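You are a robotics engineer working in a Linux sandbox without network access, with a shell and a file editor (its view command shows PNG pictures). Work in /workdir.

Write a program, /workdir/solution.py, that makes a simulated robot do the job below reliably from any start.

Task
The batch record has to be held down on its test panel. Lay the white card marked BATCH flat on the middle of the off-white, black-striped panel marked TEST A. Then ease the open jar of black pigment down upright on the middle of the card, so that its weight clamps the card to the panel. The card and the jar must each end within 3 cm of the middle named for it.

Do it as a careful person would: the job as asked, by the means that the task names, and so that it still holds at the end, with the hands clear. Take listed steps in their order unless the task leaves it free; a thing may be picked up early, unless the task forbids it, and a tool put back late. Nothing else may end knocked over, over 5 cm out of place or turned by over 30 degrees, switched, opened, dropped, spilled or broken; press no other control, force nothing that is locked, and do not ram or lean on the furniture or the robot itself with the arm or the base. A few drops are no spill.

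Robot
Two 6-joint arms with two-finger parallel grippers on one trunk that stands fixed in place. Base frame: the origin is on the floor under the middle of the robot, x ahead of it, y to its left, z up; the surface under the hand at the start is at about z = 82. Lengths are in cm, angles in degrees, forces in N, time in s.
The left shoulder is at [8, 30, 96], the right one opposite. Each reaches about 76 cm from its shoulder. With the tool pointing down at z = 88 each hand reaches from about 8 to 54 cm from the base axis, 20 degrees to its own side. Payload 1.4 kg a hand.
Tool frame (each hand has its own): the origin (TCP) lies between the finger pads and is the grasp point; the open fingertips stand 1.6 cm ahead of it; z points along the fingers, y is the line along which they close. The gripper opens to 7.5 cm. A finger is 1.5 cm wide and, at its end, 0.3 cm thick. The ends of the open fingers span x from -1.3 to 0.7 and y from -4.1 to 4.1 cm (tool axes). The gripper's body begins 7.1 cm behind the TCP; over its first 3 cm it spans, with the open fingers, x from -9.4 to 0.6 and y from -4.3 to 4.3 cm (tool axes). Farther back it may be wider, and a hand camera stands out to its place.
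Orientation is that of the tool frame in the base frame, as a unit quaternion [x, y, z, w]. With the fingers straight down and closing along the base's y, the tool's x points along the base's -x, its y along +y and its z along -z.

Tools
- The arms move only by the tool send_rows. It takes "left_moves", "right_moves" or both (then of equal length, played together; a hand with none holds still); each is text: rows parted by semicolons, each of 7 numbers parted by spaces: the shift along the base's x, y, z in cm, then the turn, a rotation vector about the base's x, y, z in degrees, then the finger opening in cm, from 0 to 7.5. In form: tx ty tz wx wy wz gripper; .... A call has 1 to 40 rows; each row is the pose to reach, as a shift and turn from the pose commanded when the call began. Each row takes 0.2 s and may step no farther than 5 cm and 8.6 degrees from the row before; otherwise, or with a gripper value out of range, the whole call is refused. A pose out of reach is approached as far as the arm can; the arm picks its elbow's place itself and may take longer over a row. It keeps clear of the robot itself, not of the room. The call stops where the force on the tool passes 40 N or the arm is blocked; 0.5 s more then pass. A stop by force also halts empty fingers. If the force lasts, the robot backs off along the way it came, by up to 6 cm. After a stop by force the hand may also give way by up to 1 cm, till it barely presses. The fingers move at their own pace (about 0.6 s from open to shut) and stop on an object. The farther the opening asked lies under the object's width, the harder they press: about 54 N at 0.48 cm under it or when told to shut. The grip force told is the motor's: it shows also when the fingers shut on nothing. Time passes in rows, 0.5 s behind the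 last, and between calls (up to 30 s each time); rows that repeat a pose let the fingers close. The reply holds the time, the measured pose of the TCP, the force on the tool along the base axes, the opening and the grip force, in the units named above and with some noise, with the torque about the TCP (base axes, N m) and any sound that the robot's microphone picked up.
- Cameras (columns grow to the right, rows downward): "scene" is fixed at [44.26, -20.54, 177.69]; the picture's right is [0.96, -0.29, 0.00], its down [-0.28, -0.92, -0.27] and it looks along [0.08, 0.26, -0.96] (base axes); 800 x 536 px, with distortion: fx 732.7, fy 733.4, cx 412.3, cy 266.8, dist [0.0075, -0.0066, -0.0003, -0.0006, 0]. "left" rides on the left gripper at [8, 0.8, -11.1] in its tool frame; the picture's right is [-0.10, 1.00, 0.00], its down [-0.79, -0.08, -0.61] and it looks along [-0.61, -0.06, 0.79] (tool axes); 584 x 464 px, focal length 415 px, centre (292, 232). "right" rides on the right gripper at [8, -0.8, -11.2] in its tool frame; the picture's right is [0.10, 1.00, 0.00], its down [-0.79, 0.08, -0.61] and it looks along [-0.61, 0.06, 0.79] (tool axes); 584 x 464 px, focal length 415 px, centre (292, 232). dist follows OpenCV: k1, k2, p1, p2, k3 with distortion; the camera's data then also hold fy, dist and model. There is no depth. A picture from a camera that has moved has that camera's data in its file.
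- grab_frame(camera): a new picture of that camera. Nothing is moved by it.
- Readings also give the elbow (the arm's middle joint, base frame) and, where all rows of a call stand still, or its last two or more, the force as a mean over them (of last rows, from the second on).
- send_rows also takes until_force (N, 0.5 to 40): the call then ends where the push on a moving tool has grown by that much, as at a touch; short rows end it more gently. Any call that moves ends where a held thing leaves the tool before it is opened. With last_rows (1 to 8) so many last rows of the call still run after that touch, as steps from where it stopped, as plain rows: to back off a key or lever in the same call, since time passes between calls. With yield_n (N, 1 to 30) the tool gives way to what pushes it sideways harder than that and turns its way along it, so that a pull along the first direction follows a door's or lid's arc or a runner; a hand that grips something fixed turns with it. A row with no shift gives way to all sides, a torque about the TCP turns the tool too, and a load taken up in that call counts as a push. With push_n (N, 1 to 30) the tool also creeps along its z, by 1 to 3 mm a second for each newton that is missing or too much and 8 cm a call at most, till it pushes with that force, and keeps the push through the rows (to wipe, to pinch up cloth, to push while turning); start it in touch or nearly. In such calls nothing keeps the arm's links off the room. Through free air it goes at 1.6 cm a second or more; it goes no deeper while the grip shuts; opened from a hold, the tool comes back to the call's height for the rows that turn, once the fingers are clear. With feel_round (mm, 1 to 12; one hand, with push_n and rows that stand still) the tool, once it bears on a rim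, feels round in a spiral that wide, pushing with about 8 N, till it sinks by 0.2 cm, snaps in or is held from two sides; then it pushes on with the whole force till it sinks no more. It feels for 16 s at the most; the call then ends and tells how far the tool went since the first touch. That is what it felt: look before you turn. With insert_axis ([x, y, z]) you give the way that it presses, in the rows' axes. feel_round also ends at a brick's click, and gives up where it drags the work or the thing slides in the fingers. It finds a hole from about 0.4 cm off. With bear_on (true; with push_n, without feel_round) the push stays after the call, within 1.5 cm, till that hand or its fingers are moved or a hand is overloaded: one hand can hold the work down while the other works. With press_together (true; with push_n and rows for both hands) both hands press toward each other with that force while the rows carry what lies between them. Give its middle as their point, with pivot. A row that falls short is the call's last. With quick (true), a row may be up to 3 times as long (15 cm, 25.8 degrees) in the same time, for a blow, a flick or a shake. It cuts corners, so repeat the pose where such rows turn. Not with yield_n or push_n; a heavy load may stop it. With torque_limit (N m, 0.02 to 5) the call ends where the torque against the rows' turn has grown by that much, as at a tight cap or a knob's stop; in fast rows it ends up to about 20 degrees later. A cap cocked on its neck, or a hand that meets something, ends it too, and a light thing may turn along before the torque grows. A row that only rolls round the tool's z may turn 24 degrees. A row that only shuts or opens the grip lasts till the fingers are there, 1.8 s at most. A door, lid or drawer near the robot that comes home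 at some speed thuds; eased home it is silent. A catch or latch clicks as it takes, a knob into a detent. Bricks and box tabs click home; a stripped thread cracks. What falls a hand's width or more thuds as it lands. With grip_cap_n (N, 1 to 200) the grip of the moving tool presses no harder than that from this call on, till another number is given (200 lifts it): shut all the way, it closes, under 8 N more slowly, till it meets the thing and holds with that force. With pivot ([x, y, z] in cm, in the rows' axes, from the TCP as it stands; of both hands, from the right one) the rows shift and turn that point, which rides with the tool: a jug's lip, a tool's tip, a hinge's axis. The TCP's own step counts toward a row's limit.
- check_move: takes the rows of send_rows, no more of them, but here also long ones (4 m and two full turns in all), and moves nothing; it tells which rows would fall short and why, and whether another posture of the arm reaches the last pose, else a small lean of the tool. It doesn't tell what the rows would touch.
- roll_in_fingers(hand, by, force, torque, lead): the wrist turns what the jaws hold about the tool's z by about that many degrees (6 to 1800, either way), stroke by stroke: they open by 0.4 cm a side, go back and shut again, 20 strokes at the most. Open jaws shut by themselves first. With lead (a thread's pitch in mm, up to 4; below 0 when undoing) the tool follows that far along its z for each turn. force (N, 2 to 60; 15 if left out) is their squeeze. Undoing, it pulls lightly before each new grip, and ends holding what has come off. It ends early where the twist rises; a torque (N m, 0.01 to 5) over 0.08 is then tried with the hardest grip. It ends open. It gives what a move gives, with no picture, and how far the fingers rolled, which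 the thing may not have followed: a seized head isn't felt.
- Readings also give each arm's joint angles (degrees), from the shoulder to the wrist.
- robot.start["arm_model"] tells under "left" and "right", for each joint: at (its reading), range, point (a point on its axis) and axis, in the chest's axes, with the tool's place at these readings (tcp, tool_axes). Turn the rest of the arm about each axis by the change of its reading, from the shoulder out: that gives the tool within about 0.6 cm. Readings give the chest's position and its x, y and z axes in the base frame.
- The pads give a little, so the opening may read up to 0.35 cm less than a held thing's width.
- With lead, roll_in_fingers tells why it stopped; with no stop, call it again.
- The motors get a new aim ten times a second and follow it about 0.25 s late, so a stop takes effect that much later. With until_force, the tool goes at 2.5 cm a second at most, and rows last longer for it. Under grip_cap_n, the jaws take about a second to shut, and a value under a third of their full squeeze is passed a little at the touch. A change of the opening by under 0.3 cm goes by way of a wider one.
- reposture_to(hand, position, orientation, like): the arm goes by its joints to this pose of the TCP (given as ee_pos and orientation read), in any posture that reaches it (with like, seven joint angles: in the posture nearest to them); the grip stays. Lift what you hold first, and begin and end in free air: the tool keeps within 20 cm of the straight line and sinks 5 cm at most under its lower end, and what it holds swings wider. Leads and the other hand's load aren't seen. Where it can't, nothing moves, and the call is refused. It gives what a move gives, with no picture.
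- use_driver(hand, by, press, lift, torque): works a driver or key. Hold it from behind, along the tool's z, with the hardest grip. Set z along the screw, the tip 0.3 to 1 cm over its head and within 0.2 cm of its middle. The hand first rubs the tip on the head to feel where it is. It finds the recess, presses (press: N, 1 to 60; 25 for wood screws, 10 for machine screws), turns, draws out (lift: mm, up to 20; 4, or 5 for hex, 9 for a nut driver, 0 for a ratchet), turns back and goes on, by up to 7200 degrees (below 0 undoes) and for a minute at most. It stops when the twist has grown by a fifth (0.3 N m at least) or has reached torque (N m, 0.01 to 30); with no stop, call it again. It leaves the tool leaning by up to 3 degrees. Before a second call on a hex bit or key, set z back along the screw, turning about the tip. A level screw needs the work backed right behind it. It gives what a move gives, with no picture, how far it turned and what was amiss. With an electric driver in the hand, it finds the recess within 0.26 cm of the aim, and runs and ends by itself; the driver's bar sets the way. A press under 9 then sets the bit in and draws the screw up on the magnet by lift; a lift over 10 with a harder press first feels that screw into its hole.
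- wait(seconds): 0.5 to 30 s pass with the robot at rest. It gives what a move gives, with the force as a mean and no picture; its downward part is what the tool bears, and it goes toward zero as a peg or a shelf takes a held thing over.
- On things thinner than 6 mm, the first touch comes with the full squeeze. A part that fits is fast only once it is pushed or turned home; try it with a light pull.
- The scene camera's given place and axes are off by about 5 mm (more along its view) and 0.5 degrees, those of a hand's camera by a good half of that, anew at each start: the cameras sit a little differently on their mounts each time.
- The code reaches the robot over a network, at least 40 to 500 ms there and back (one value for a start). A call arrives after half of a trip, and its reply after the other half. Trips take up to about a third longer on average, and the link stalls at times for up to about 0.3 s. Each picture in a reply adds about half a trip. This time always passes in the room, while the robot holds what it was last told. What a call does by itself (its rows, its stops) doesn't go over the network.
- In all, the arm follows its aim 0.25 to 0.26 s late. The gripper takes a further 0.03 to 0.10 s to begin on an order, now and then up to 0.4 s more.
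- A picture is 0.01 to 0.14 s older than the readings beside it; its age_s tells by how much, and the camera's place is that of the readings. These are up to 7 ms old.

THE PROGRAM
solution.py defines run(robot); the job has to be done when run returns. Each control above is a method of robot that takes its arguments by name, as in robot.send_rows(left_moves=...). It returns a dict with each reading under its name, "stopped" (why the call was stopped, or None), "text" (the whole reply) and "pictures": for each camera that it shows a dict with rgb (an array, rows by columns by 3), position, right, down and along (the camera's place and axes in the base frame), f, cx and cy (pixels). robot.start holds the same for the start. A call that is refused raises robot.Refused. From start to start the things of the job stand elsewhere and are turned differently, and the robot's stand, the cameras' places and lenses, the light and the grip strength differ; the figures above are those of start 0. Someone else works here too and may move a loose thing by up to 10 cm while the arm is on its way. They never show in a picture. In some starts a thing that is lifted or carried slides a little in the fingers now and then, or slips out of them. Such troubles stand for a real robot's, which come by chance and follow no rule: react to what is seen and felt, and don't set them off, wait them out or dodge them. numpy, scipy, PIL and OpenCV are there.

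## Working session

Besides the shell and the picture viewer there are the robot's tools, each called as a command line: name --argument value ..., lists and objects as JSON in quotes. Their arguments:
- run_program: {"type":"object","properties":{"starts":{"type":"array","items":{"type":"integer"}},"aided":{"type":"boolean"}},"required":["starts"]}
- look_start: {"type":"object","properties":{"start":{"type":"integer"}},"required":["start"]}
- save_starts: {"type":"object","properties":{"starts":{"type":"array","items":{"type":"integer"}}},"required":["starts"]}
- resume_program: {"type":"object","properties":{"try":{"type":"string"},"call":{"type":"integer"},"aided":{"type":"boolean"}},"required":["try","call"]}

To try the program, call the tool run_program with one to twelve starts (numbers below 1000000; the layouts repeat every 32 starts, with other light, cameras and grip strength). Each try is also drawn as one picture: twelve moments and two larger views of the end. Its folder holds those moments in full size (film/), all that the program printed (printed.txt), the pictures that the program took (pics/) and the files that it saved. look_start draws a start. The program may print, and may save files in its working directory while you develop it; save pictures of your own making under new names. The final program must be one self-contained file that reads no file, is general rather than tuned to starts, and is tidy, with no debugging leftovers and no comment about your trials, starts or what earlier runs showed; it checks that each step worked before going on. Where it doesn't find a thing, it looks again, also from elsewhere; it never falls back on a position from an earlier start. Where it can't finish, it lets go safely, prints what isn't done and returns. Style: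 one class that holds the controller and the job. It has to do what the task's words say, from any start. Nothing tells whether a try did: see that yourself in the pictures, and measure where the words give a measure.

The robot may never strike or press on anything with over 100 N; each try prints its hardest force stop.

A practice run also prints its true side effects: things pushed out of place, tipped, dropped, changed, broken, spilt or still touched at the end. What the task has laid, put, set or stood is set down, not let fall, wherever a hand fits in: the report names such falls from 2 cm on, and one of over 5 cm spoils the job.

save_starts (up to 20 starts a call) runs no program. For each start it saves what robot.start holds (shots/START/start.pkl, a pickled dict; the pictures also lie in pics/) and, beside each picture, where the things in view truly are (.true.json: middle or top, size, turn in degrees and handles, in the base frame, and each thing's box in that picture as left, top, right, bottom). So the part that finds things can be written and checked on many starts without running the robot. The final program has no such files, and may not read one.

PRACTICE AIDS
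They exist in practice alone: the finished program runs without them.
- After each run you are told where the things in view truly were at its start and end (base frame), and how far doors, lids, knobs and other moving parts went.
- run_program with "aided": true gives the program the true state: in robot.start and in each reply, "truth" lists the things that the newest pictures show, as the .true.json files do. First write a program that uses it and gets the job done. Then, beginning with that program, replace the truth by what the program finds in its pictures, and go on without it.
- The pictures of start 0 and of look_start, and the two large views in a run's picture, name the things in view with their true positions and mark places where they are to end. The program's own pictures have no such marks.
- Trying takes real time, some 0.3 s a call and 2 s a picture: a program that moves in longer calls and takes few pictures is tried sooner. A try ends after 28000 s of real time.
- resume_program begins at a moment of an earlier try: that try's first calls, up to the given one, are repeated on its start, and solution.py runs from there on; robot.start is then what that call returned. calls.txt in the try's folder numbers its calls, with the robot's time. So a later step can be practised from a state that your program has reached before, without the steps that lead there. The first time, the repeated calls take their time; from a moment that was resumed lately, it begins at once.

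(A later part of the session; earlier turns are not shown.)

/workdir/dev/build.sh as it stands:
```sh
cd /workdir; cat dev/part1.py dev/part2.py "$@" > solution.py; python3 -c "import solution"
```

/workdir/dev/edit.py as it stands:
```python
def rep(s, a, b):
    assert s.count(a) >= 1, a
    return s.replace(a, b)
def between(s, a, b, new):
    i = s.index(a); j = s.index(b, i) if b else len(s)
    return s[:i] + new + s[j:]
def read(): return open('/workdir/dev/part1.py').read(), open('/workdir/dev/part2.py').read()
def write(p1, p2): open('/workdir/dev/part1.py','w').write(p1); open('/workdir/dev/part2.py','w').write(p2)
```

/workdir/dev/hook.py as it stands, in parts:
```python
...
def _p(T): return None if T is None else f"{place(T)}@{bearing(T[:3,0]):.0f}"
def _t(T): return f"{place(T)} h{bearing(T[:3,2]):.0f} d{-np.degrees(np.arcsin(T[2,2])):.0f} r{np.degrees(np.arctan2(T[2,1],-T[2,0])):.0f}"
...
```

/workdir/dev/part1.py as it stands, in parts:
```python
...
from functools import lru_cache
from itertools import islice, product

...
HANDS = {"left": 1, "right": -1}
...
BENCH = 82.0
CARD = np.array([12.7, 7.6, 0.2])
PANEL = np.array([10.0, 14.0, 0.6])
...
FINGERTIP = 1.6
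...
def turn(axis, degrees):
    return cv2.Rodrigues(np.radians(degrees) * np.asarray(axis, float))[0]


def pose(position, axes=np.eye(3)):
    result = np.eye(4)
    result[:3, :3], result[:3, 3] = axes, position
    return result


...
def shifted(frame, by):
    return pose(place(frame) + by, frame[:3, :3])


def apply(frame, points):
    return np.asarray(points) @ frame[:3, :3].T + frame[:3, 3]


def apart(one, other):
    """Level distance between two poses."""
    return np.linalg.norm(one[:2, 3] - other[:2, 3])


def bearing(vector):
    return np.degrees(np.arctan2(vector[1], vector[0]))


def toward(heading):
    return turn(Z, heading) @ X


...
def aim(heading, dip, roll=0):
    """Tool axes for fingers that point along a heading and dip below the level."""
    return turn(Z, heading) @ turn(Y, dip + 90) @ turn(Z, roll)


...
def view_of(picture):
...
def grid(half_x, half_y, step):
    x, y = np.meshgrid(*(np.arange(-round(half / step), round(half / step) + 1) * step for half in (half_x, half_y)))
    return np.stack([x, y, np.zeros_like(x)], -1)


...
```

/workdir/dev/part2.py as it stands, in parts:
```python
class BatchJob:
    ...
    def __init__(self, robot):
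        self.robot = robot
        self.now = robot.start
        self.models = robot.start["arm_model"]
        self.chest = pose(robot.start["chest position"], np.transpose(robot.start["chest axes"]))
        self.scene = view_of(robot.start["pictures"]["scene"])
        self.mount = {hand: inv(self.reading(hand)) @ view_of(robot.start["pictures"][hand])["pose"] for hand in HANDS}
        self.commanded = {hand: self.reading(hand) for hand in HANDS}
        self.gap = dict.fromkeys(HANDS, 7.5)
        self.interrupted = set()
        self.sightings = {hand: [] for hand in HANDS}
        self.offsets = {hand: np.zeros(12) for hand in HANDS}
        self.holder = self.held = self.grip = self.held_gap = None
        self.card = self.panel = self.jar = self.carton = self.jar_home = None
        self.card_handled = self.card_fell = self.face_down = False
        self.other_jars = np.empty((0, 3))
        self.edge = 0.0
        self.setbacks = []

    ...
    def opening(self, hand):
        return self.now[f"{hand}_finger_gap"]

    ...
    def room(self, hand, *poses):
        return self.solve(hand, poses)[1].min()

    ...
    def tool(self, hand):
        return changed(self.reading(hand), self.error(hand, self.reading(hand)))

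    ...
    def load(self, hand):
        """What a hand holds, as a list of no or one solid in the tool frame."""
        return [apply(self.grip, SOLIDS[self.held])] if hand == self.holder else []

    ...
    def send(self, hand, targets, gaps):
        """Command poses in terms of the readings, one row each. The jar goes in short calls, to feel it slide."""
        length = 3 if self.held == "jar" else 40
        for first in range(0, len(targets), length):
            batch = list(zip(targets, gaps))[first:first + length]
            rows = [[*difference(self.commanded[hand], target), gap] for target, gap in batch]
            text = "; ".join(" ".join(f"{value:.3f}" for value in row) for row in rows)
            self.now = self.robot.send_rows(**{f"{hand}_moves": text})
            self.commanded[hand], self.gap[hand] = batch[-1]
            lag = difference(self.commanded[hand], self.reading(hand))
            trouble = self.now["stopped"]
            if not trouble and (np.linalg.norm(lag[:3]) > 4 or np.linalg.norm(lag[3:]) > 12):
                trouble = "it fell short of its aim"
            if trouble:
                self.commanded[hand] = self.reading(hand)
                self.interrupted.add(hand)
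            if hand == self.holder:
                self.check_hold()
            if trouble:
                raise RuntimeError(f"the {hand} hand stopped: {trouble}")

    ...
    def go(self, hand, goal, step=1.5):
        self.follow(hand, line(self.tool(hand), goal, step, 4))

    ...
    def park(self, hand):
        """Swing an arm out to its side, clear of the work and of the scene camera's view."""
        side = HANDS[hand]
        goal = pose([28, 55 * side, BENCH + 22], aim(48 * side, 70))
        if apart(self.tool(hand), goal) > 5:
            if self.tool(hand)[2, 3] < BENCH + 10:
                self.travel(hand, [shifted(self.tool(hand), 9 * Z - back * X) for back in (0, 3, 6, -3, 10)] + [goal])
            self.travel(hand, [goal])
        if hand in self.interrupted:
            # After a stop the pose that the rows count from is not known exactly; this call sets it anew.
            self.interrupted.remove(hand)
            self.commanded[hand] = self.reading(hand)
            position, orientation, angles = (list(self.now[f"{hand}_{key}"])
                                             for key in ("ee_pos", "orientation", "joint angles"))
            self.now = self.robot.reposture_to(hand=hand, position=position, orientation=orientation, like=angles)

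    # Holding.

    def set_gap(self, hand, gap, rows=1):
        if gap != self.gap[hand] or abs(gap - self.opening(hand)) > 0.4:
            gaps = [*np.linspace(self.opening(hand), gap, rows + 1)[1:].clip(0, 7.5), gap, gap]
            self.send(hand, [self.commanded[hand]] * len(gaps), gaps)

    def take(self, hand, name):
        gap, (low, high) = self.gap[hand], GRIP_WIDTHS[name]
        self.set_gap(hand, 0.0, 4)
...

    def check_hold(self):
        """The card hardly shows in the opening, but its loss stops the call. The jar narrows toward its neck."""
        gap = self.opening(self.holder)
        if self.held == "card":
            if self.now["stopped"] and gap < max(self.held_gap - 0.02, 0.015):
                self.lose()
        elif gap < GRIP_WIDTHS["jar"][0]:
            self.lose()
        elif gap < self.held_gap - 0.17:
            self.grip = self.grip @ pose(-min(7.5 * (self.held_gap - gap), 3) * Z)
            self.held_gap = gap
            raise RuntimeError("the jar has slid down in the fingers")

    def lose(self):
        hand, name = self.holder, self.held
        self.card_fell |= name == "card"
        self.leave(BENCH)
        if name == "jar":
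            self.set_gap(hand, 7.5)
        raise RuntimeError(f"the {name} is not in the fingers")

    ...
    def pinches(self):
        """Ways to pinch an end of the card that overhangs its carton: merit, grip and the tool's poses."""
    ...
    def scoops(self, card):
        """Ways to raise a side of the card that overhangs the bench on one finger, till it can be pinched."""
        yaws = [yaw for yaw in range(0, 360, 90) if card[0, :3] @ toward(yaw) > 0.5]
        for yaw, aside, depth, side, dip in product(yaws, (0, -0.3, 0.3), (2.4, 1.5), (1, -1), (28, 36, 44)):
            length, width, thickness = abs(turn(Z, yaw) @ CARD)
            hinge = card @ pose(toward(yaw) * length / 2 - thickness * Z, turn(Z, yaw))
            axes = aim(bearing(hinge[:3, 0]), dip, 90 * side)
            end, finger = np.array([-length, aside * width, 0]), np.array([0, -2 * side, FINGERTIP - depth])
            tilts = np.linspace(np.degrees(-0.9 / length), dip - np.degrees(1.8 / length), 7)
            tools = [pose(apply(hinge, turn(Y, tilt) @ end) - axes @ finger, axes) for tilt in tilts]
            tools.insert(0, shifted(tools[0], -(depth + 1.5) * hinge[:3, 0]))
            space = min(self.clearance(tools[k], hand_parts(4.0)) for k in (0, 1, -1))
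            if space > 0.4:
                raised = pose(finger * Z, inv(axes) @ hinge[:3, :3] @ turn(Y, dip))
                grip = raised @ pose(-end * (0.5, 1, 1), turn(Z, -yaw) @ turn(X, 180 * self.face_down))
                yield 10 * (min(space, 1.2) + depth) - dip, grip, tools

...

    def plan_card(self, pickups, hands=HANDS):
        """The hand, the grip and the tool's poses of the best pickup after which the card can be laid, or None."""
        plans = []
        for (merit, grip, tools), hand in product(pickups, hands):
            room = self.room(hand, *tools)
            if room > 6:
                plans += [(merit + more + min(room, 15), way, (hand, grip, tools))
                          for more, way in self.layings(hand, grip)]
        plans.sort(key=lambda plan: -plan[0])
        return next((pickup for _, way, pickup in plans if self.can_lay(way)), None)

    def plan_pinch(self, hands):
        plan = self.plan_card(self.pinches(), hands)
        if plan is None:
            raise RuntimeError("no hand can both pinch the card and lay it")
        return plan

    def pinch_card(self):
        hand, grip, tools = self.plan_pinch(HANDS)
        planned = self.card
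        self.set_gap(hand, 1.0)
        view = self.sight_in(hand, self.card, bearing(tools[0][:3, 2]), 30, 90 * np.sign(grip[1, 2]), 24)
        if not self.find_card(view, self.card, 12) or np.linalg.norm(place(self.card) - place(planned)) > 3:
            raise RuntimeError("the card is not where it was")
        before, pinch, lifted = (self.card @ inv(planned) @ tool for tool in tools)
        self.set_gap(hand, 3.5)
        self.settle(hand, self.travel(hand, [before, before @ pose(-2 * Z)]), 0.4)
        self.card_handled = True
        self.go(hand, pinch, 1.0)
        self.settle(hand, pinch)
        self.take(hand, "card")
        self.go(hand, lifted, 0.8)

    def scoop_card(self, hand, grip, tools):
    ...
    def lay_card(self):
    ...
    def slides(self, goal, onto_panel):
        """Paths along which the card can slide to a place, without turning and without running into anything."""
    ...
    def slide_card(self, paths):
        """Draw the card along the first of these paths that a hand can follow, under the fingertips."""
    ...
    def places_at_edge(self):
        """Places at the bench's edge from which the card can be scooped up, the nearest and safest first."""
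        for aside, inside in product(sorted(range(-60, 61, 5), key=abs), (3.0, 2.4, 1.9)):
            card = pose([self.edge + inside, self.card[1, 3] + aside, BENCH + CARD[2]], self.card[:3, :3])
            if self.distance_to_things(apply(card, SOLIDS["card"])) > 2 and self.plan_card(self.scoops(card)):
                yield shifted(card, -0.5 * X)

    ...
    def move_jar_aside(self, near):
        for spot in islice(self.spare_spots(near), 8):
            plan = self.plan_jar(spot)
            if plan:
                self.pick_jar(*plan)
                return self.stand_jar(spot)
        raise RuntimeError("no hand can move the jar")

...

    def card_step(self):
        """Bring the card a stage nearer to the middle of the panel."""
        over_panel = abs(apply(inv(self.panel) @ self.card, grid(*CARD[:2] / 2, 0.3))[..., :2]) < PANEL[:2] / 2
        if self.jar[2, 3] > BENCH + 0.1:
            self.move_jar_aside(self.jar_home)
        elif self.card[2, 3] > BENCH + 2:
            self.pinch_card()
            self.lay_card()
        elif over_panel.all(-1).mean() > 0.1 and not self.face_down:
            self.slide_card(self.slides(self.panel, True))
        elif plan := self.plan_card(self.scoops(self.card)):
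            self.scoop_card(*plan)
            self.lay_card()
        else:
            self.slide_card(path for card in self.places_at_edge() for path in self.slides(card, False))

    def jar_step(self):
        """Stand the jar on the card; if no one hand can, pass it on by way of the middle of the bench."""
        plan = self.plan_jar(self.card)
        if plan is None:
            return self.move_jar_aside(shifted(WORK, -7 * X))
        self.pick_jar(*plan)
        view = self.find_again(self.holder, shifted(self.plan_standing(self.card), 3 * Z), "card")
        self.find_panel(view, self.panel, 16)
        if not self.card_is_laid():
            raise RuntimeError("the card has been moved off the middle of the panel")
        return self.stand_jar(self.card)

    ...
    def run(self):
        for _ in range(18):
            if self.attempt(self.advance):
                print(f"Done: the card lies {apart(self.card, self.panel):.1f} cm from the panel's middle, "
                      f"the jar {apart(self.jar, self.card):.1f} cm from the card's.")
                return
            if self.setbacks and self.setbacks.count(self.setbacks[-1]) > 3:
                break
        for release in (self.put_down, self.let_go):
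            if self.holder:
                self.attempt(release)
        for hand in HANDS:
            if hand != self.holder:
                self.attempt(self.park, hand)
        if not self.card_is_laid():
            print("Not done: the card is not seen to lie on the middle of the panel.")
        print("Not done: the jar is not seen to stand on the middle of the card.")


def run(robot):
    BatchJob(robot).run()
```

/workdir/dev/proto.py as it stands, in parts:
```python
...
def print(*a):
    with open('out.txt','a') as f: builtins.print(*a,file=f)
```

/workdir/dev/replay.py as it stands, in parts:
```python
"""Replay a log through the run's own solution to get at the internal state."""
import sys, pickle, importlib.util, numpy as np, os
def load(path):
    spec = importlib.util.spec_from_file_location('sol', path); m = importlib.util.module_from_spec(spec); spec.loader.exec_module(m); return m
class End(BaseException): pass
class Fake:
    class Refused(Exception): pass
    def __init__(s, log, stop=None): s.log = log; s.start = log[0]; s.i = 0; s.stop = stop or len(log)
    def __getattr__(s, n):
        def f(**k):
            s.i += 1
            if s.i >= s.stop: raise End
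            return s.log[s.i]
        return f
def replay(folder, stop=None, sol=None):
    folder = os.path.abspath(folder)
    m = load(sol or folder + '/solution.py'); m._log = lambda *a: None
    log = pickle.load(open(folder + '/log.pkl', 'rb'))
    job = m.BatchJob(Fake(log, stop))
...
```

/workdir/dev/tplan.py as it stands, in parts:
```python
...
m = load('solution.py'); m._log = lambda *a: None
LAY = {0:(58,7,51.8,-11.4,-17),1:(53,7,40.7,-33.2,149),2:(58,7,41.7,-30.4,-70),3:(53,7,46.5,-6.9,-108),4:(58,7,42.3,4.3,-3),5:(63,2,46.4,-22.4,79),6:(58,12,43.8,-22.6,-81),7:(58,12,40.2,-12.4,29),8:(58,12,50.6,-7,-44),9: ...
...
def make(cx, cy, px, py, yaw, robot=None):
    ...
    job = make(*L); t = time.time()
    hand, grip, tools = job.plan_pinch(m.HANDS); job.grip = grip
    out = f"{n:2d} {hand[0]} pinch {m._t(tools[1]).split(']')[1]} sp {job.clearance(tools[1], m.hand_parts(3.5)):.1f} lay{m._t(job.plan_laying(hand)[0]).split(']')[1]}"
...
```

```bash
cd /workdir && python3 - <<'E'
import glob,re
for f in sorted(glob.glob('runs/0[01]*/out.txt')):
    L=open(f).read().split('\n')
    try:
        i=next(k for k,l in enumerate(L) if re.search(r'(pinch|pick)_card/take',l)); j=next(k for k,l in enumerate(L) if 'lay_card/set_gap' in l)
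    except StopIteration: continue
    g=[re.search(r'\] gap ([-\d.]+)',l)[1] for l in L[i:j] if '] gap' in l]
    if len(set(g))>1 and len(g)<14: print(f[5:-8], g)
    else: print(g[0], end=' ')
E
cd dev && python3 - <<'E'
from edit import *
p1,p2=read()
p2=rep(p2,"        self.interrupted = set()\n","")
p2=rep(p2,"                self.interrupted.add(hand)\n","")
p2=between(p2,"        if hand in self.interrupted:","\n    # Holding.","")
p2=between(p2,"    def check_hold(","            self.grip = self.grip @ pose(-min(",'''    def check_hold(self):
        """A loss stops the call or lets the fingers shut. The jar narrows upward, so a slide shows too."""
        gap = self.opening(self.holder)
        if "left the tool" in str(self.now["stopped"]) or gap < 0.7 * self.held_gap - 0.04:
            self.lose()
        if gap < self.held_gap - 0.17:
''')
p2=between(p2,"        for yaw, aside, depth, side, dip in product(","            tilts = np.linspace(",'''        choices = product(yaws, (0, -0.3, 0.3), (2.4, 1.5), (1, -1), ((32, 0), (44, 0), (36, 35), (44, 35), (44, -35)))
        for yaw, aside, depth, side, (dip, swing) in choices:
            length, width, thickness = abs(turn(Z, yaw) @ CARD)
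            hinge = card @ pose(toward(yaw) * length / 2 - thickness * Z, turn(Z, yaw))
            axes = aim(bearing(hinge[:3, 0]), dip, 90 * side) @ turn(Y, swing)
            end = np.array([-length, aside * width, 0])
            finger = FINGERTIP * Z - 2 * side * Y - depth * turn(Y, -swing) @ Z
''')
p2=rep(p2,"raised = pose(finger * Z, inv","raised = pose(finger * (1, 0, 1), inv")
p2=rep(p2,"+ depth) - dip, grip, tools","+ depth) - dip - 0.2 * abs(swing), grip, tools")
p2=rep(p2,"range(18)","range(30)")
write(p1,p2)
E
cd /workdir; sh dev/build.sh dev/hook.py; cat > dev/tscoop.py <<'E'
from tplan import *
for n in (1,3,0,5,15,4):
  for yaw in (-90,-60,-20):
    job = make(*LAY[n]); job.edge+=0.3; t=time.time()
    job.card = m.pose([job.edge+14, 3 if LAY[n][3]<-10 else 20, 82.2], m.turn(m.Z,yaw))
    c = next(job.places_at_edge(), None)
    if c is None: print(n,yaw,'none',time.time()-t); continue
    hand, grip, tools = job.plan_card(job.scoops(m.shifted(c,0.3*m.X)))
    print(n,yaw,m._p(c),hand,m._t(tools[1]),f"{job.room(hand,*tools):.0f} {time.time()-t:.1f}s")
E
python3 dev/tscoop.py
```

```text
0.08 0.08 0.1 008_start2 ['0.13', '0.13', '0.13', '0.11', '0.11', '0.11']
0.11 0.12 009_start10 ['0.08', '0.08', '0.08', '0.08', '0.1', '0.1']
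0.12 0.14 0.1 0.12 0.12 0.06 0.03 0.1 0.08 0.1 0.11 0.1 0.13 0.15 0.12 0.12 0.14 0.13 0.14 016_start35 ['0.1', '0.12', '0.12', '0.12', '0.12', '0.12', '0.12']
0.14 0.1 0.12 0.1 0.12 019_start79 ['0.13', '0.13', '0.13', '0.0', '0.0', '0.0', '0.0', '0.0']
1 -90 none 2.732314348220825
1 -60 [29.7  3.  82.2]@-60 left [25.53  6.19 82.61] h-60 d44 r-90 7 0.4s
1 -20 none 2.905041456222534
3 -90 none 3.5829474925994873
3 -60 [29.7 20.  82.2]@-60 left [25.53 23.19 82.61] h-60 d44 r-90 17 0.4s
3 -20 none 3.3553223609924316
0 -90 [34.7  3.  82.2]@-90 left [32.57  3.   82.61] h0 d44 r90 46 0.7s
0 -60 [35.8  3.  82.2]@-60 left [32.09  5.08 82.61] h30 d44 r90 38 0.3s
0 -20 [35.8  3.  82.2]@-20 right [32.18  6.85 82.61] h-20 d44 r-90 21 0.4s
5 -90 [39.7  3.  82.2]@-90 left [37.23 -0.81 82.85] h0 d32 r90 36 0.9s
5 -60 [40.8  3.  82.2]@-60 right [36.79  4.91 82.85] h30 d32 r90 16 0.6s
5 -20 [40.8  3.  82.2]@-20 right [36.02  2.42 82.37] h-20 d32 r-90 30 1.0s
15 -90 [39.7  3.  82.2]@-90 left [37.23  3.   82.85] h0 d32 r90 37 0.8s
15 -60 [40.8  3.  82.2]@-60 left [36.79  4.91 82.85] h30 d32 r90 30 0.5s
15 -20 [40.8  3.  82.2]@-20 left [36.02  2.42 82.37] h-20 d32 r-90 11 1.0s
4 -90 [34.7 20.  82.2]@-90 left [32.57 16.19 82.61] h0 d44 r90 19 0.5s
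4 -60 [35.2 20.  82.2]@-60 left [31.49 22.08 82.61] h30 d44 r90 31 0.2s
4 -20 [35.8 20.  82.2]@-20 left [30.95 20.43 82.61] h-61 d29 r-113 16 0.2s
```

```bash
cd /workdir/dev && python3 - <<'E'
from edit import *
p1,p2=read()
p2=rep(p2,"(1, -1), ((32, 0), (44, 0), (36, 35), (44, 35), (44, -35)))","(1, -1), (32, 42, 52), (0, 30, -30))")
p2=rep(p2,"side, (dip, swing) in choices","side, dip, swing in choices")
write(p1,p2)
E
cd /workdir; sh dev/build.sh dev/hook.py; python3 dev/tscoop.py | head -9
```

```text
1 -90 none 5.54690408706665
1 -60 [29.7  3.  82.2]@-60 left [25.62  6.02 82.41] h-60 d52 r-90 14 0.8sTraceback (most recent call last):
  File "/workdir/dev/tscoop.py", line 8, in <module>
    hand, grip, tools = job.plan_card(job.scoops(m.shifted(c,0.3*m.X)))
    ^^^^^^^^^^^^^^^^^
TypeError: cannot unpack non-iterable NoneType object
```

```bash
cd /workdir/dev && python3 - <<'E'
from edit import *
p1,p2=read()
p1=rep(p1,"import islice, product","import chain, islice, product")
p2=rep(p2,"(32, 42, 52), (0, 30, -30))","(32, 42), (0, 30, -30))")
p2=between(p2,"    def card_step(","    def jar_step(",'''    def card_step(self):
        """Bring the card a stage nearer to the middle of the panel. A card that fell is laid afresh if it can be."""
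        if self.jar[2, 3] > BENCH + 0.1:
            self.move_jar_aside(self.jar_home)
        elif self.card[2, 3] > BENCH + 2:
            self.pinch_card()
            self.lay_card()
        elif plan := self.plan_card(self.scoops(self.card)):
            self.scoop_card(*plan)
            self.lay_card()
        else:
            over_panel = abs(apply(inv(self.panel) @ self.card, grid(*CARD[:2] / 2, 0.3))[..., :2]) < PANEL[:2] / 2
            to_middle = self.slides(self.panel, True) if over_panel.all(-1).mean() > 0.1 and not self.face_down else []
            to_edge = (path for card in self.places_at_edge() for path in self.slides(card, False))
            self.slide_card(chain(to_edge, to_middle) if self.card_fell else chain(to_middle, to_edge))

''')
p2=between(p2,"    def plan_pinch(","        planned = self.card",'''    def pinch_card(self):
        plan = self.plan_card(self.pinches())
        if plan is None:
            raise RuntimeError("no hand can both pinch the card and lay it")
        hand, grip, tools = plan
''')
p2=rep(p2,"def plan_card(self, pickups, hands=HANDS)","def plan_card(self, pickups)")
p2=rep(p2,"product(pickups, hands)","product(pickups, HANDS)")
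write(p1,p2)
E
cd /workdir; sh dev/build.sh dev/hook.py; sed -i 's/job.plan_pinch(m.HANDS)/job.plan_card(job.pinches())/' dev/tplan.py
cat > dev/tsim.py <<'E'
# whole job on a perfect kinematic robot with perfect sight, on random layouts
from replay import *
import cv2, time, traceback, io, contextlib
from multiprocessing import Pool
from scipy.spatial.transform import Rotation
cv2.setNumThreads(1)
open('/tmp/clean.py','w').write(open('dev/part1.py').read()+open('dev/part2.py').read())
m = load('/tmp/clean.py'); np.set_printoptions(precision=1, suppress=True)
JARS = np.array([(66,-23.7),(69.8,-27.9),(69.4,-19),(73,-23.3),(73.8,-31.8),(70.2,-12.9),(74.7,-17.2),(77.1,-27.2),(78.5,-21.7),(80.2,-31.8),(75.8,-11.4),(80.3,-16.3),(82.3,-10.9)])
ST = pickle.load(open('shots/0/start.pkl','rb'))
class Sim(m.BatchJob):
    def send(s, hand, targets, gaps):
        s.minroom = min(s.minroom, s.room(hand, *targets))
        t = m.shifted(targets[-1], s.rng.normal(0, 0.06, 3)); s.now = dict(s.now)
        s.now[hand+'_ee_pos'] = t[:3,3]; s.now[hand+'_orientation'] = Rotation.from_matrix(t[:3,:3]).as_quat()
        s.now[hand+'_finger_gap'] = gaps[-1] or (5.2 if m.apart(s.tool(hand), s.jar) < 2 or s.held == 'jar' else 0.1)
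        s.commanded[hand], s.gap[hand] = targets[-1], gaps[-1]
    def touch_down(s, hand, goal): s.go(hand, goal)
    def look(s, camera):
        if camera != 'scene': s.sightings[camera].append(0); s.offsets[camera] = s.true[camera]
        return s.scene
    def find_jar(s, *a): return True
    find_panel = find_card = find_jar
    def attempt(s, step, *a):
        try: return step(*a)
        except RuntimeError as e:
            s.setbacks.append(str(e) + ' @' + '/'.join(f.name for f in traceback.extract_tb(e.__traceback__)[2:]))
def layout(seed, moved):
    rng = np.random.default_rng(seed)
    while True:
        sh = np.array([rng.choice([-5,0,0,5]), rng.choice([-10,-5,-5,0,0,5,5,10,15])], float)
        jar = sh + (65.1,-15.2); card = sh + (58,7)
        r, a = rng.uniform(41, 64), np.radians(rng.uniform(-42, 20)); p = r*np.array([np.cos(a), np.sin(a)])
        if p[0] < 39: continue
        if moved: [jar, p, card][seed % 3].__iadd__(rng.uniform(3, 10) * m.toward(rng.uniform(0, 360))[:2])
        panel = m.pose([*p, 82.6], m.turn(m.Z, rng.uniform(-180, 180)))
        pts = m.apply(panel, m.grid(5, 7, 0.5)).reshape(-1, 3)[:, :2]
        if pts[:,0].min() < sh[0] + 32 or np.linalg.norm(pts[:,None] - np.vstack([JARS+sh, jar]), axis=2).min() < 4.2 or (abs(pts - card) < (4.3, 5.3)).all(1).any(): continue
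        if np.linalg.norm(JARS+sh-jar, axis=1).min() < 5.5 or np.linalg.norm(jar-card) < 10: continue
        e = rng.normal(0, 0.6, 2)
        return rng, sh+e, card+e, jar+e, m.shifted(panel, [*e, 0]), e
def one(arg):
    rng, sh, card, jar, panel, e = layout(*arg)
    job = Sim(Fake([ST])); job.rng = rng; job.minroom = 99
    job.true = {h: np.r_[rng.normal(0, [0.5,0.5,0.5,1.3,1.3,2]), e, 0,0,0,0] for h in m.HANDS}
    job.card = m.pose([*card,93.7], m.turn(m.Z,-90)); job.carton = m.shifted(job.card, -0.2*m.Z)
    job.panel = panel; job.jar = job.jar_home = m.pose([*jar,82])
    job.other_jars = np.column_stack([JARS+sh, np.full(len(JARS),82)]); m.bench_edge = lambda v: sh[0]+33
    cam = pickle.load(open(f'shots/{arg[0] % 22}/start.pkl','rb')); job.scene = m.view_of(cam['pictures']['scene'])
    out = io.StringIO(); t = time.time()
    with contextlib.redirect_stdout(out): job.run()
    ok = out.getvalue().startswith('Done')
    if not ok or job.setbacks or job.minroom < 0:
        return f"{arg[0]} {'ok' if ok else 'FAIL'} card{card-e} jar{jar-e} panel{panel[:2,3]-e}@{m.bearing(panel[:3,0]):.0f} room {job.minroom:.0f} {list(dict.fromkeys(job.setbacks))[:2]}"
if __name__ == '__main__':
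    R = Pool(2).map(one, [(k, int(sys.argv[3])) for k in range(int(sys.argv[1]), int(sys.argv[2]))])
    print('\n'.join(filter(None, R))); print(len(R), sum('FAIL' in (r or '') for r in R))
E
time python3 dev/tsim.py 0 150 0 | cut -c1-220
```

```text
0 FAIL card[53. -3.] jar[ 60.1 -25.2] panel[57.8 15. ]@38 room 8 ['the card is not in the fingers @card_step/lay_card/check_pinch/lose']
1 FAIL card[58.  7.] jar[ 65.1 -15.2] panel[ 52.7 -34.3]@162 room 5 ['the card is not in the fingers @card_step/lay_card/check_pinch/lose']
2 FAIL card[63.  2.] jar[ 70.1 -20.2] panel[47.3  7.1]@-147 room 7 ['the card is not in the fingers @card_step/lay_card/check_pinch/lose']
4 FAIL card[63.  7.] jar[ 70.1 -15.2] panel[55.9 19.3]@-47 room 8 ['the card is not in the fingers @card_step/lay_card/check_pinch/lose']
5 FAIL card[63. -3.] jar[ 70.1 -25.2] panel[ 47.7 -14.3]@-164 room 6 ['the card is not in the fingers @card_step/lay_card/check_pinch/lose']
6 FAIL card[58.  7.] jar[ 65.1 -15.2] panel[ 46.2 -16. ]@-45 room 7 ['the card is not in the fingers @card_step/lay_card/check_pinch/lose']
7 ok card[53.  2.] jar[ 60.1 -20.2] panel[ 45.6 -40.6]@116 room 6 ['the card is not in the fingers @card_step/lay_card/check_pinch/lose', 'the jar cannot be stood there from this grip @jar_step/plan_standing']
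8 FAIL card[58. 17.] jar[65.1 -5.2] panel[ 48.3 -12.8]@-46 room 8 ['the card is not in the fingers @card_step/lay_card/check_pinch/lose']
9 FAIL card[58. 17.] jar[65.1 -5.2] panel[47.4 -3.8]@100 room 8 ['the card is not in the fingers @card_step/lay_card/check_pinch/lose']
10 FAIL card[63.  2.] jar[ 70.1 -20.2] panel[ 48.6 -32. ]@146 room 8 ['the card is not in the fingers @card_step/lay_card/check_pinch/lose']
11 FAIL card[58.  2.] jar[ 65.1 -20.2] panel[ 49.4 -38.1]@-133 room 7 ['the card is not in the fingers @card_step/lay_card/check_pinch/lose']
12 FAIL card[58.  7.] jar[ 65.1 -15.2] panel[46.3 -0.3]@-139 room 8 ['the card is not in the fingers @card_step/lay_card/check_pinch/lose']
13 FAIL card[53. -3.] jar[ 60.1 -25.2] panel[62.6 -4.3]@-179 room 3 ['the card is not in the fingers @card_step/lay_card/check_pinch/lose', 'the card cannot be slid from where it lies @card_step/slide_card']
14 FAIL card[53. 17.] jar[60.1 -5.2] panel[49.3  1.4]@130 room 8 ['the card is not in the fingers @card_step/lay_card/check_pinch/lose']
15 FAIL card[63. 12.] jar[ 70.1 -10.2] panel[ 55.9 -21.1]@-164 room 5 ['the card is not in the fingers @card_step/lay_card/check_pinch/lose']
16 FAIL card[58. 12.] jar[ 65.1 -10.2] panel[ 41.1 -30. ]@-55 room 8 ['the card is not in the fingers @card_step/lay_card/check_pinch/lose']
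17 FAIL card[58. 17.] jar[65.1 -5.2] panel[44.3 -5.8]@-47 room 8 ['the card is not in the fingers @card_step/lay_card/check_pinch/lose']
18 FAIL card[63.  7.] jar[ 70.1 -15.2] panel[ 52.3 -23.9]@-150 room 6 ['the card is not in the fingers @card_step/lay_card/check_pinch/lose']
19 FAIL card[58.  7.] jar[ 65.1 -15.2] panel[ 56.4 -26.3]@-158 room 8 ['the card is not in the fingers @card_step/lay_card/check_pinch/lose']
20 FAIL card[58. 22.] jar[65.1 -0.2] panel[ 55.2 -14. ]@50 room 6 ['the card is not in the fingers @card_step/lay_card/check_pinch/lose']
21 FAIL card[58. 17.] jar[65.1 -5.2] panel[54.9  1.9]@-148 room 8 ['the card is not in the fingers @card_step/lay_card/check_pinch/lose']
22 FAIL card[58. 17.] jar[65.1 -5.2] panel[41.8 -5.6]@39 room 2 ['the card is not in the fingers @card_step/lay_card/check_pinch/lose']
23 FAIL card[53. 12.] jar[ 60.1 -10.2] panel[ 46.2 -31.2]@-139 room 8 ['the card is not in the fingers @card_step/lay_card/check_pinch/lose']
24 FAIL card[58. -3.] jar[ 65.1 -25.2] panel[ 46.1 -15.5]@-117 room 8 ['the card is not in the fingers @card_step/lay_card/check_pinch/lose']
25 FAIL card[58. 22.] jar[65.1 -0.2] panel[ 48.7 -33.5]@-99 room 6 ['the card is not in the fingers @card_step/lay_card/check_pinch/lose']
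26 FAIL card[58.  2.] jar[ 65.1 -20.2] panel[ 46.  -27.8]@2 room 8 ['the card is not in the fingers @card_step/lay_card/check_pinch/lose']
27 FAIL card[53. 12.] jar[ 60.1 -10.2] panel[ 39.7 -27.3]@-64 room 8 ['the card is not in the fingers @card_step/lay_card/check_pinch/lose']
28 FAIL card[58. 17.] jar[65.1 -5.2] panel[40.7 13. ]@-56 room 5 ['the card is not in the fingers @card_step/lay_card/check_pinch/lose']
29 FAIL card[58. -3.] jar[ 65.1 -25.2] panel[46.1  5.6]@42 room 8 ['the card is not in the fingers @card_step/lay_card/check_pinch/lose']
30 FAIL card[53.  2.] jar[ 60.1 -20.2] panel[ 41.  -30.1]@33 room -8 ['the card is not in the fingers @card_step/lay_card/check_pinch/lose']
31 FAIL card[58. 22.] jar[65.1 -0.2] panel[42.6 -0.2]@-10 room 5 ['the card is not in the fingers @card_step/lay_card/check_pinch/lose']
32 FAIL card[63.  2.] jar[ 70.1 -20.2] panel[ 51.3 -17.3]@-64 room 5 ['the card is not in the fingers @card_step/lay_card/check_pinch/lose']
33 FAIL card[58. 12.] jar[ 65.1 -10.2] panel[49.1  4.2]@16 room 8 ['the card is not in the fingers @card_step/lay_card/check_pinch/lose']
34 FAIL card[58. 12.] jar[ 65.1 -10.2] panel[44.1  9.3]@180 room 8 ['the card is not in the fingers @card_step/lay_card/check_pinch/lose']
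35 ok card[53. -3.] jar[ 60.1 -25.2] panel[39.8 -9.9]@147 room 8 ['the card is not in the fingers @card_step/lay_card/check_pinch/lose']
36 FAIL card[58.  2.] jar[ 65.1 -20.2] panel[48.8 11.6]@-35 room 8 ['the card is not in the fingers @card_step/lay_card/check_pinch/lose']
37 FAIL card[53. 12.] jar[ 60.1 -10.2] panel[ 44.5 -34.4]@73 room 4 ['the card is not in the fingers @card_step/lay_card/check_pinch/lose']
38 ok card[53. 22.] jar[60.1 -0.2] panel[41.3  7.1]@-1 room 8 ['the card is not in the fingers @card_step/lay_card/check_pinch/lose']
39 FAIL card[63. 12.] jar[ 70.1 -10.2] panel[ 49.9 -31.9]@-98 room 8 ['the card is not in the fingers @card_step/lay_card/check_pinch/lose']
40 FAIL card[58. 12.] jar[ 65.1 -10.2] panel[ 47.3 -33.2]@-141 room 8 ['the card is not in the fingers @card_step/lay_card/check_pinch/lose', 'the left hand has no clear way @card_step/scoop_card/sight_in/look_at/travel'
41 FAIL card[58. 22.] jar[65.1 -0.2] panel[ 48.5 -33. ]@118 room 8 ['the card is not in the fingers @card_step/lay_card/check_pinch/lose']
42 FAIL card[58.  2.] jar[ 65.1 -20.2] panel[ 48.6 -16.7]@154 room 8 ['the card is not in the fingers @card_step/lay_card/check_pinch/lose']
43 FAIL card[58. 17.] jar[65.1 -5.2] panel[ 48.1 -25.6]@91 room 4 ['the card is not in the fingers @card_step/lay_card/check_pinch/lose']
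44 FAIL card[58.  2.] jar[ 65.1 -20.2] panel[ 44.9 -13.6]@169 room 8 ['the card is not in the fingers @card_step/lay_card/check_pinch/lose']
45 FAIL card[58. -3.] jar[ 65.1 -25.2] panel[43.7  1.2]@-164 room 7 ['the card is not in the fingers @card_step/lay_card/check_pinch/lose']
46 FAIL card[53. 12.] jar[ 60.1 -10.2] panel[ 50.1 -37.4]@47 room 8 ['the card is not in the fingers @card_step/lay_card/check_pinch/lose']
47 FAIL card[53. 22.] jar[60.1 -0.2] panel[ 42.1 -23.9]@129 room 8 ['the card is not in the fingers @card_step/lay_card/check_pinch/lose']
48 FAIL card[58. -3.] jar[ 65.1 -25.2] panel[ 49.2 -16.6]@-115 room 8 ['the card is not in the fingers @card_step/lay_card/check_pinch/lose']
49 FAIL card[63. -3.] jar[ 70.1 -25.2] panel[43.9  5.4]@-166 room 7 ['the card is not in the fingers @card_step/lay_card/check_pinch/lose']
50 FAIL card[63. 17.] jar[70.1 -5.2] panel[59.6 -8.4]@170 room 8 ['the card is not in the fingers @card_step/lay_card/check_pinch/lose']
51 FAIL card[58. 22.] jar[65.1 -0.2] panel[ 43.1 -21.2]@-100 room 5 ['the card is not in the fingers @card_step/lay_card/check_pinch/lose']
52 FAIL card[63. 12.] jar[ 70.1 -10.2] panel[53.4 -9.2]@-178 room 8 ['the card is not in the fingers @card_step/lay_card/check_pinch/lose']
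53 FAIL card[63. -3.] jar[ 70.1 -25.2] panel[ 53.5 -21.1]@156 room 8 ['the card is not in the fingers @card_step/lay_card/check_pinch/lose']
54 FAIL card[58.  2.] jar[ 65.1 -20.2] panel[ 42.2 -31.9]@28 room 5 ['the card is not in the fingers @card_step/lay_card/check_pinch/lose']
55 FAIL card[63. 17.] jar[70.1 -5.2] panel[ 53.6 -29.1]@-97 room 8 ['the card is not in the fingers @card_step/lay_card/check_pinch/lose']
56 FAIL card[58. 12.] jar[ 65.1 -10.2] panel[ 48.2 -37.7]@126 room 8 ['the card is not in the fingers @card_step/lay_card/check_pinch/lose']
57 FAIL card[58.  7.] jar[ 65.1 -15.2] panel[ 43.  -11.8]@81 room 8 ['the card is not in the fingers @card_step/lay_card/check_pinch/lose']
58 FAIL card[58.  2.] jar[ 65.1 -20.2] panel[ 54.6 -27.7]@-105 room 8 ['the card is not in the fingers @card_step/lay_card/check_pinch/lose']
59 FAIL card[63. 12.] jar[ 70.1 -10.2] panel[ 49.3 -34.2]@-44 room 7 ['the card is not in the fingers @card_step/lay_card/check_pinch/lose']
60 FAIL card[63. 22.] jar[70.1 -0.2] panel[ 46.3 -18.9]@64 room 8 ['the card is not in the fingers @card_step/lay_card/check_pinch/lose']
61 FAIL card[53.  7.] jar[ 60.1 -15.2] panel[60.1 21.7]@161 room 8 ['the card is not in the fingers @card_step/lay_card/check_pinch/lose', 'the card cannot be slid from where it lies @card_step/slide_card']
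62 FAIL card[58. 17.] jar[65.1 -5.2] panel[45.8  7.5]@-172 room 6 ['the card is not in the fingers @card_step/lay_card/check_pinch/lose']
63 FAIL card[58. 12.] jar[ 65.1 -10.2] panel[ 55.4 -31.7]@2 room 8 ['the card is not in the fingers @card_step/lay_card/check_pinch/lose']
64 FAIL card[58. 22.] jar[65.1 -0.2] panel[ 41.8 -32.6]@-65 room 8 ['the card is not in the fingers @card_step/lay_card/check_pinch/lose']
65 FAIL card[53. -3.] jar[ 60.1 -25.2] panel[ 50.1 -17. ]@-98 room 6 ['the card is not in the fingers @card_step/lay_card/check_pinch/lose', 'the card cannot be slid from where it lies @card_step/slide_card']
66 FAIL card[63.  7.] jar[ 70.1 -15.2] panel[ 49.2 -35.3]@-22 room 8 ['the card is not in the fingers @card_step/lay_card/check_pinch/lose']
67 FAIL card[58. 12.] jar[ 65.1 -10.2] panel[ 46.9 -19.8]@-52 room 6 ['the card is not in the fingers @card_step/lay_card/check_pinch/lose']
68 FAIL card[63. 22.] jar[70.1 -0.2] panel[ 47.2 -31.8]@9 room 8 ['the card is not in the fingers @card_step/lay_card/check_pinch/lose']
69 FAIL card[63.  7.] jar[ 70.1 -15.2] panel[59.2 -8.6]@-23 room 7 ['the card is not in the fingers @card_step/lay_card/check_pinch/lose']
70 FAIL card[58.  7.] jar[ 65.1 -15.2] panel[ 53.4 -21.6]@167 room 8 ['the card is not in the fingers @card_step/lay_card/check_pinch/lose']
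71 FAIL card[58.  2.] jar[ 65.1 -20.2] panel[41.5 -7. ]@-107 room 6 ['the card is not in the fingers @card_step/lay_card/check_pinch/lose']
72 FAIL card[63. -3.] jar[ 70.1 -25.2] panel[45.6 14. ]@147 room 8 ['the card is not in the fingers @card_step/lay_card/check_pinch/lose']
73 FAIL card[63.  7.] jar[ 70.1 -15.2] panel[ 43.4 -20.5]@175 room 8 ['the card is not in the fingers @card_step/lay_card/check_pinch/lose']
74 FAIL card[53. 12.] jar[ 60.1 -10.2] panel[ 39.6 -35.3]@89 room 8 ['the card is not in the fingers @card_step/lay_card/check_pinch/lose', 'the card cannot be slid from where it lies @card_step/slide_card']
75 FAIL card[58.  2.] jar[ 65.1 -20.2] panel[44.5 -0.6]@66 room 8 ['the card is not in the fingers @card_step/lay_card/check_pinch/lose']
76 FAIL card[63. -3.] jar[ 70.1 -25.2] panel[47.7 -6. ]@168 room 8 ['the card is not in the fingers @card_step/lay_card/check_pinch/lose']
77 FAIL card[53. 17.] jar[60.1 -5.2] panel[ 47.9 -24.3]@-60 room 8 ['the card is not in the fingers @card_step/lay_card/check_pinch/lose']
78 ok card[53. 22.] jar[60.1 -0.2] panel[ 42.1 -11.4]@156 room 8 ['the card is not in the fingers @card_step/lay_card/check_pinch/lose', 'the jar cannot be stood there from this grip @jar_step/plan_standing']
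79 FAIL card[53. 22.] jar[60.1 -0.2] panel[41.1 11.2]@-167 room 6 ['the card is not in the fingers @card_step/lay_card/check_pinch/lose', 'the card cannot be slid from where it lies @card_step/slide_card']
80 FAIL card[58. 12.] jar[ 65.1 -10.2] panel[ 48.  -25.7]@50 room 8 ['the card is not in the fingers @card_step/lay_card/check_pinch/lose']
81 FAIL card[58.  2.] jar[ 65.1 -20.2] panel[40.6 10.7]@78 room 4 ['the card is not in the fingers @card_step/lay_card/check_pinch/lose']
82 FAIL card[58. 22.] jar[65.1 -0.2] panel[ 53.3 -28.9]@173 room 8 ['the card is not in the fingers @card_step/lay_card/check_pinch/lose']
83 FAIL card[58.  2.] jar[ 65.1 -20.2] panel[42.  -2.2]@-69 room 8 ['the card is not in the fingers @card_step/lay_card/check_pinch/lose']
84 FAIL card[63.  2.] jar[ 70.1 -20.2] panel[ 53.  -28.9]@-42 room 8 ['the card is not in the fingers @card_step/lay_card/check_pinch/lose']
85 FAIL card[53. 17.] jar[60.1 -5.2] panel[ 52.5 -27.5]@59 room 7 ['the card is not in the fingers @card_step/lay_card/check_pinch/lose']
86 ok card[53. 17.] jar[60.1 -5.2] panel[ 50.9 -28.4]@113 room 0 ['the card is not in the fingers @card_step/lay_card/check_pinch/lose', 'the jar cannot be stood there from this grip @jar_step/plan_standing']
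87 FAIL card[58. 12.] jar[ 65.1 -10.2] panel[ 50.4 -30.7]@-7 room 8 ['the card is not in the fingers @card_step/lay_card/check_pinch/lose']
88 FAIL card[58. 17.] jar[65.1 -5.2] panel[45.8 11.9]@18 room 8 ['the card is not in the fingers @card_step/lay_card/check_pinch/lose']
89 FAIL card[63.  2.] jar[ 70.1 -20.2] panel[44.2 -8.8]@161 room 8 ['the card is not in the fingers @card_step/lay_card/check_pinch/lose']
90 FAIL card[58.  7.] jar[ 65.1 -15.2] panel[55.8 -9.7]@-29 room 8 ['the card is not in the fingers @card_step/lay_card/check_pinch/lose', 'the card cannot be slid from where it lies @card_step/slide_card']
91 FAIL card[58. 17.] jar[65.1 -5.2] panel[ 56.3 -25.5]@141 room 8 ['the card is not in the fingers @card_step/lay_card/check_pinch/lose']
92 FAIL card[58. -3.] jar[ 65.1 -25.2] panel[ 46.6 -38.9]@-179 room 8 ['the card is not in the fingers @card_step/lay_card/check_pinch/lose']
93 FAIL card[63. 22.] jar[70.1 -0.2] panel[ 52.  -12.5]@-23 room 8 ['the card is not in the fingers @card_step/lay_card/check_pinch/lose']
94 FAIL card[58. 17.] jar[65.1 -5.2] panel[43.2 -9.7]@-55 room 8 ['the card is not in the fingers @card_step/lay_card/check_pinch/lose']
95 FAIL card[58.  7.] jar[ 65.1 -15.2] panel[ 54.8 -29.1]@-43 room 8 ['the card is not in the fingers @card_step/lay_card/check_pinch/lose']
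96 FAIL card[63. 12.] jar[ 70.1 -10.2] panel[57.3 -8.1]@-4 room 8 ['the card is not in the fingers @card_step/lay_card/check_pinch/lose']
97 FAIL card[53. 12.] jar[ 60.1 -10.2] panel[50.2 -8.7]@172 room 8 ['the card is not in the fingers @card_step/lay_card/check_pinch/lose', 'the card cannot be slid from where it lies @card_step/slide_card']
98 FAIL card[58. 22.] jar[65.1 -0.2] panel[ 48.  -36.9]@-75 room 8 ['the card is not in the fingers @card_step/lay_card/check_pinch/lose']
99 FAIL card[63.  7.] jar[ 70.1 -15.2] panel[53.1 -9.6]@170 room 8 ['the card is not in the fingers @card_step/lay_card/check_pinch/lose']
100 FAIL card[63. 17.] jar[70.1 -5.2] panel[ 50.  -22.3]@-165 room 5 ['the card is not in the fingers @card_step/lay_card/check_pinch/lose']
101 FAIL card[58. 22.] jar[65.1 -0.2] panel[48.9  5.7]@33 room 8 ['the card is not in the fingers @card_step/lay_card/check_pinch/lose']
102 FAIL card[58. 22.] jar[65.1 -0.2] panel[ 52.8 -32.9]@32 room 8 ['the card is not in the fingers @card_step/lay_card/check_pinch/lose']
103 FAIL card[58. 12.] jar[ 65.1 -10.2] panel[ 49.9 -10.8]@86 room 6 ['the card is not in the fingers @card_step/lay_card/check_pinch/lose']
104 FAIL card[58. 17.] jar[65.1 -5.2] panel[ 50.  -27.2]@-135 room 4 ['the card is not in the fingers @card_step/lay_card/check_pinch/lose']
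105 FAIL card[58. 12.] jar[ 65.1 -10.2] panel[ 51.6 -37.5]@2 room 8 ['the card is not in the fingers @card_step/lay_card/check_pinch/lose']
106 FAIL card[63.  7.] jar[ 70.1 -15.2] panel[ 52.8 -34.8]@-63 room 8 ['the card is not in the fingers @card_step/lay_card/check_pinch/lose']
107 FAIL card[58.  7.] jar[ 65.1 -15.2] panel[ 41.1 -12. ]@176 room 8 ['the card is not in the fingers @card_step/lay_card/check_pinch/lose']
108 FAIL card[53. 17.] jar[60.1 -5.2] panel[ 45.7 -31.6]@-54 room 5 ['the card is not in the fingers @card_step/lay_card/check_pinch/lose']
109 ok card[53.  7.] jar[ 60.1 -15.2] panel[ 49.2 -27.4]@94 room 8 ['the card is not in the fingers @card_step/lay_card/check_pinch/lose']
110 FAIL card[58. 22.] jar[65.1 -0.2] panel[52.7  2. ]@1 room 8 ['the card is not in the fingers @card_step/lay_card/check_pinch/lose']
111 FAIL card[58.  2.] jar[ 65.1 -20.2] panel[44.1 -8.3]@57 room 8 ['the card is not in the fingers @card_step/lay_card/check_pinch/lose']
112 FAIL card[58. -3.] jar[ 65.1 -25.2] panel[51.7  8.5]@-86 room 7 ['the card is not in the fingers @card_step/lay_card/check_pinch/lose']
113 FAIL card[58. 12.] jar[ 65.1 -10.2] panel[48.5 17.6]@-1 room 8 ['the card is not in the fingers @card_step/lay_card/check_pinch/lose']
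114 FAIL card[53. 12.] jar[ 60.1 -10.2] panel[ 42.7 -11.6]@73 room 7 ['the card is not in the fingers @card_step/lay_card/check_pinch/lose', 'the card cannot be slid from where it lies @card_step/slide_card']
115 FAIL card[58.  2.] jar[ 65.1 -20.2] panel[ 42.9 -27.5]@-115 room 8 ['the card is not in the fingers @card_step/lay_card/check_pinch/lose']
116 ok card[53.  2.] jar[ 60.1 -20.2] panel[58.4 18.2]@162 room 8 ['the card is not in the fingers @card_step/lay_card/check_pinch/lose']
117 FAIL card[53. 17.] jar[60.1 -5.2] panel[44.5 -3.5]@-50 room 8 ['the card is not in the fingers @card_step/lay_card/check_pinch/lose']
118 FAIL card[58. 22.] jar[65.1 -0.2] panel[ 56.8 -26.2]@-102 room 4 ['the card is not in the fingers @card_step/lay_card/check_pinch/lose']
119 FAIL card[58. 12.] jar[ 65.1 -10.2] panel[41.2 -5.1]@-174 room 8 ['the card is not in the fingers @card_step/lay_card/check_pinch/lose']
120 FAIL card[58.  7.] jar[ 65.1 -15.2] panel[44.8 10.7]@38 room 3 ['the card is not in the fingers @card_step/lay_card/check_pinch/lose']
121 FAIL card[58. 12.] jar[ 65.1 -10.2] panel[47.2  7.6]@29 room 8 ['the card is not in the fingers @card_step/lay_card/check_pinch/lose']
122 FAIL card[58. 22.] jar[65.1 -0.2] panel[ 47.7 -40. ]@49 room 5 ['the card is not in the fingers @card_step/lay_card/check_pinch/lose']
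123 FAIL card[58.  2.] jar[ 65.1 -20.2] panel[44.6  6.5]@152 room 8 ['the card is not in the fingers @card_step/lay_card/check_pinch/lose']
124 FAIL card[63. 12.] jar[ 70.1 -10.2] panel[ 53.7 -32.2]@32 room 8 ['the card is not in the fingers @card_step/lay_card/check_pinch/lose', 'the left hand has no clear way @card_step/scoop_card/sight_in/look_at/travel']
125 FAIL card[58. 17.] jar[65.1 -5.2] panel[ 49.8 -16. ]@-115 room 4 ['the card is not in the fingers @card_step/lay_card/check_pinch/lose']
126 FAIL card[58. -3.] jar[ 65.1 -25.2] panel[ 49.4 -38.5]@172 room 8 ['the card is not in the fingers @card_step/lay_card/check_pinch/lose']
127 FAIL card[58. -3.] jar[ 65.1 -25.2] panel[ 42.  -18.2]@148 room 8 ['the card is not in the fingers @card_step/lay_card/check_pinch/lose']
128 FAIL card[58. 12.] jar[ 65.1 -10.2] panel[ 50.1 -13.5]@-35 room 7 ['the card is not in the fingers @card_step/lay_card/check_pinch/lose']
129 FAIL card[58.  7.] jar[ 65.1 -15.2] panel[45.1 11. ]@141 room 5 ['the card is not in the fingers @card_step/lay_card/check_pinch/lose']
130 ok card[53. 12.] jar[ 60.1 -10.2] panel[ 48.8 -29.5]@164 room 6 ['the card is not in the fingers @card_step/lay_card/check_pinch/lose', 'the jar cannot be stood there from this grip @jar_step/plan_standing']
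131 FAIL card[58. -3.] jar[ 65.1 -25.2] panel[62.  14.7]@28 room 8 ['the card is not in the fingers @card_step/lay_card/check_pinch/lose']
132 FAIL card[63. 22.] jar[70.1 -0.2] panel[45.  15.7]@168 room 8 ['the card is not in the fingers @card_step/lay_card/check_pinch/lose']
133 FAIL card[58. 22.] jar[65.1 -0.2] panel[ 49.7 -17.7]@27 room 6 ['the card is not in the fingers @card_step/lay_card/check_pinch/lose']
134 FAIL card[63. 22.] jar[70.1 -0.2] panel[52.1 -7.6]@101 room 8 ['the card is not in the fingers @card_step/lay_card/check_pinch/lose']
135 FAIL card[58.  7.] jar[ 65.1 -15.2] panel[46.1 11.4]@175 room 7 ['the card is not in the fingers @card_step/lay_card/check_pinch/lose']
136 FAIL card[58.  2.] jar[ 65.1 -20.2] panel[44.6  6.4]@8 room 8 ['the card is not in the fingers @card_step/lay_card/check_pinch/lose']
137 FAIL card[58. 17.] jar[65.1 -5.2] panel[ 45.6 -12.7]@45 room 4 ['the card is not in the fingers @card_step/lay_card/check_pinch/lose']
138 FAIL card[63. 17.] jar[70.1 -5.2] panel[54.6 -1.6]@-119 room 5 ['the card is not in the fingers @card_step/lay_card/check_pinch/lose']
139 FAIL card[58.  7.] jar[ 65.1 -15.2] panel[ 45.4 -29.7]@-153 room 8 ['the card is not in the fingers @card_step/lay_card/check_pinch/lose']
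140 FAIL card[58. 12.] jar[ 65.1 -10.2] panel[ 52.5 -12.1]@-101 room 8 ['the card is not in the fingers @card_step/lay_card/check_pinch/lose']
141 FAIL card[58. 12.] jar[ 65.1 -10.2] panel[ 47.6 -42.7]@-115 room 8 ['the card is not in the fingers @card_step/lay_card/check_pinch/lose']
142 ok card[53.  7.] jar[ 60.1 -15.2] panel[51.  -6.9]@111 room 8 ['the card is not in the fingers @card_step/lay_card/check_pinch/lose']
143 FAIL card[63. 12.] jar[ 70.1 -10.2] panel[ 58.3 -19. ]@-138 room 8 ['the card is not in the fingers @card_step/lay_card/check_pinch/lose']
144 FAIL card[63. 22.] jar[70.1 -0.2] panel[ 58.8 -11.7]@-124 room 8 ['the card is not in the fingers @card_step/lay_card/check_pinch/lose']
145 FAIL card[63. 17.] jar[70.1 -5.2] panel[ 51.3 -24.1]@97 room 8 ['the card is not in the fingers @card_step/lay_card/check_pinch/lose']
146 FAIL card[63. 17.] jar[70.1 -5.2] panel[ 47.9 -13.4]@-58 room 8 ['the card is not in the fingers @card_step/lay_card/check_pinch/lose']
147 FAIL card[58. 12.] jar[ 65.1 -10.2] panel[ 40.2 -30.1]@29 room 7 ['the card is not in the fingers @card_step/lay_card/check_pinch/lose']
148 FAIL card[58. 22.] jar[65.1 -0.2] panel[ 46.1 -14.5]@125 room 6 ['the card is not in the fingers @card_step/lay_card/check_pinch/lose']
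149 FAIL card[58. -3.] jar[ 65.1 -25.2] panel[ 41.4 -22.3]@86 room 8 ['the card is not in the fingers @card_step/lay_card/check_pinch/lose']
150 140
real	7m20.311s
user	14m14.679s
sys	0m0.746s
```

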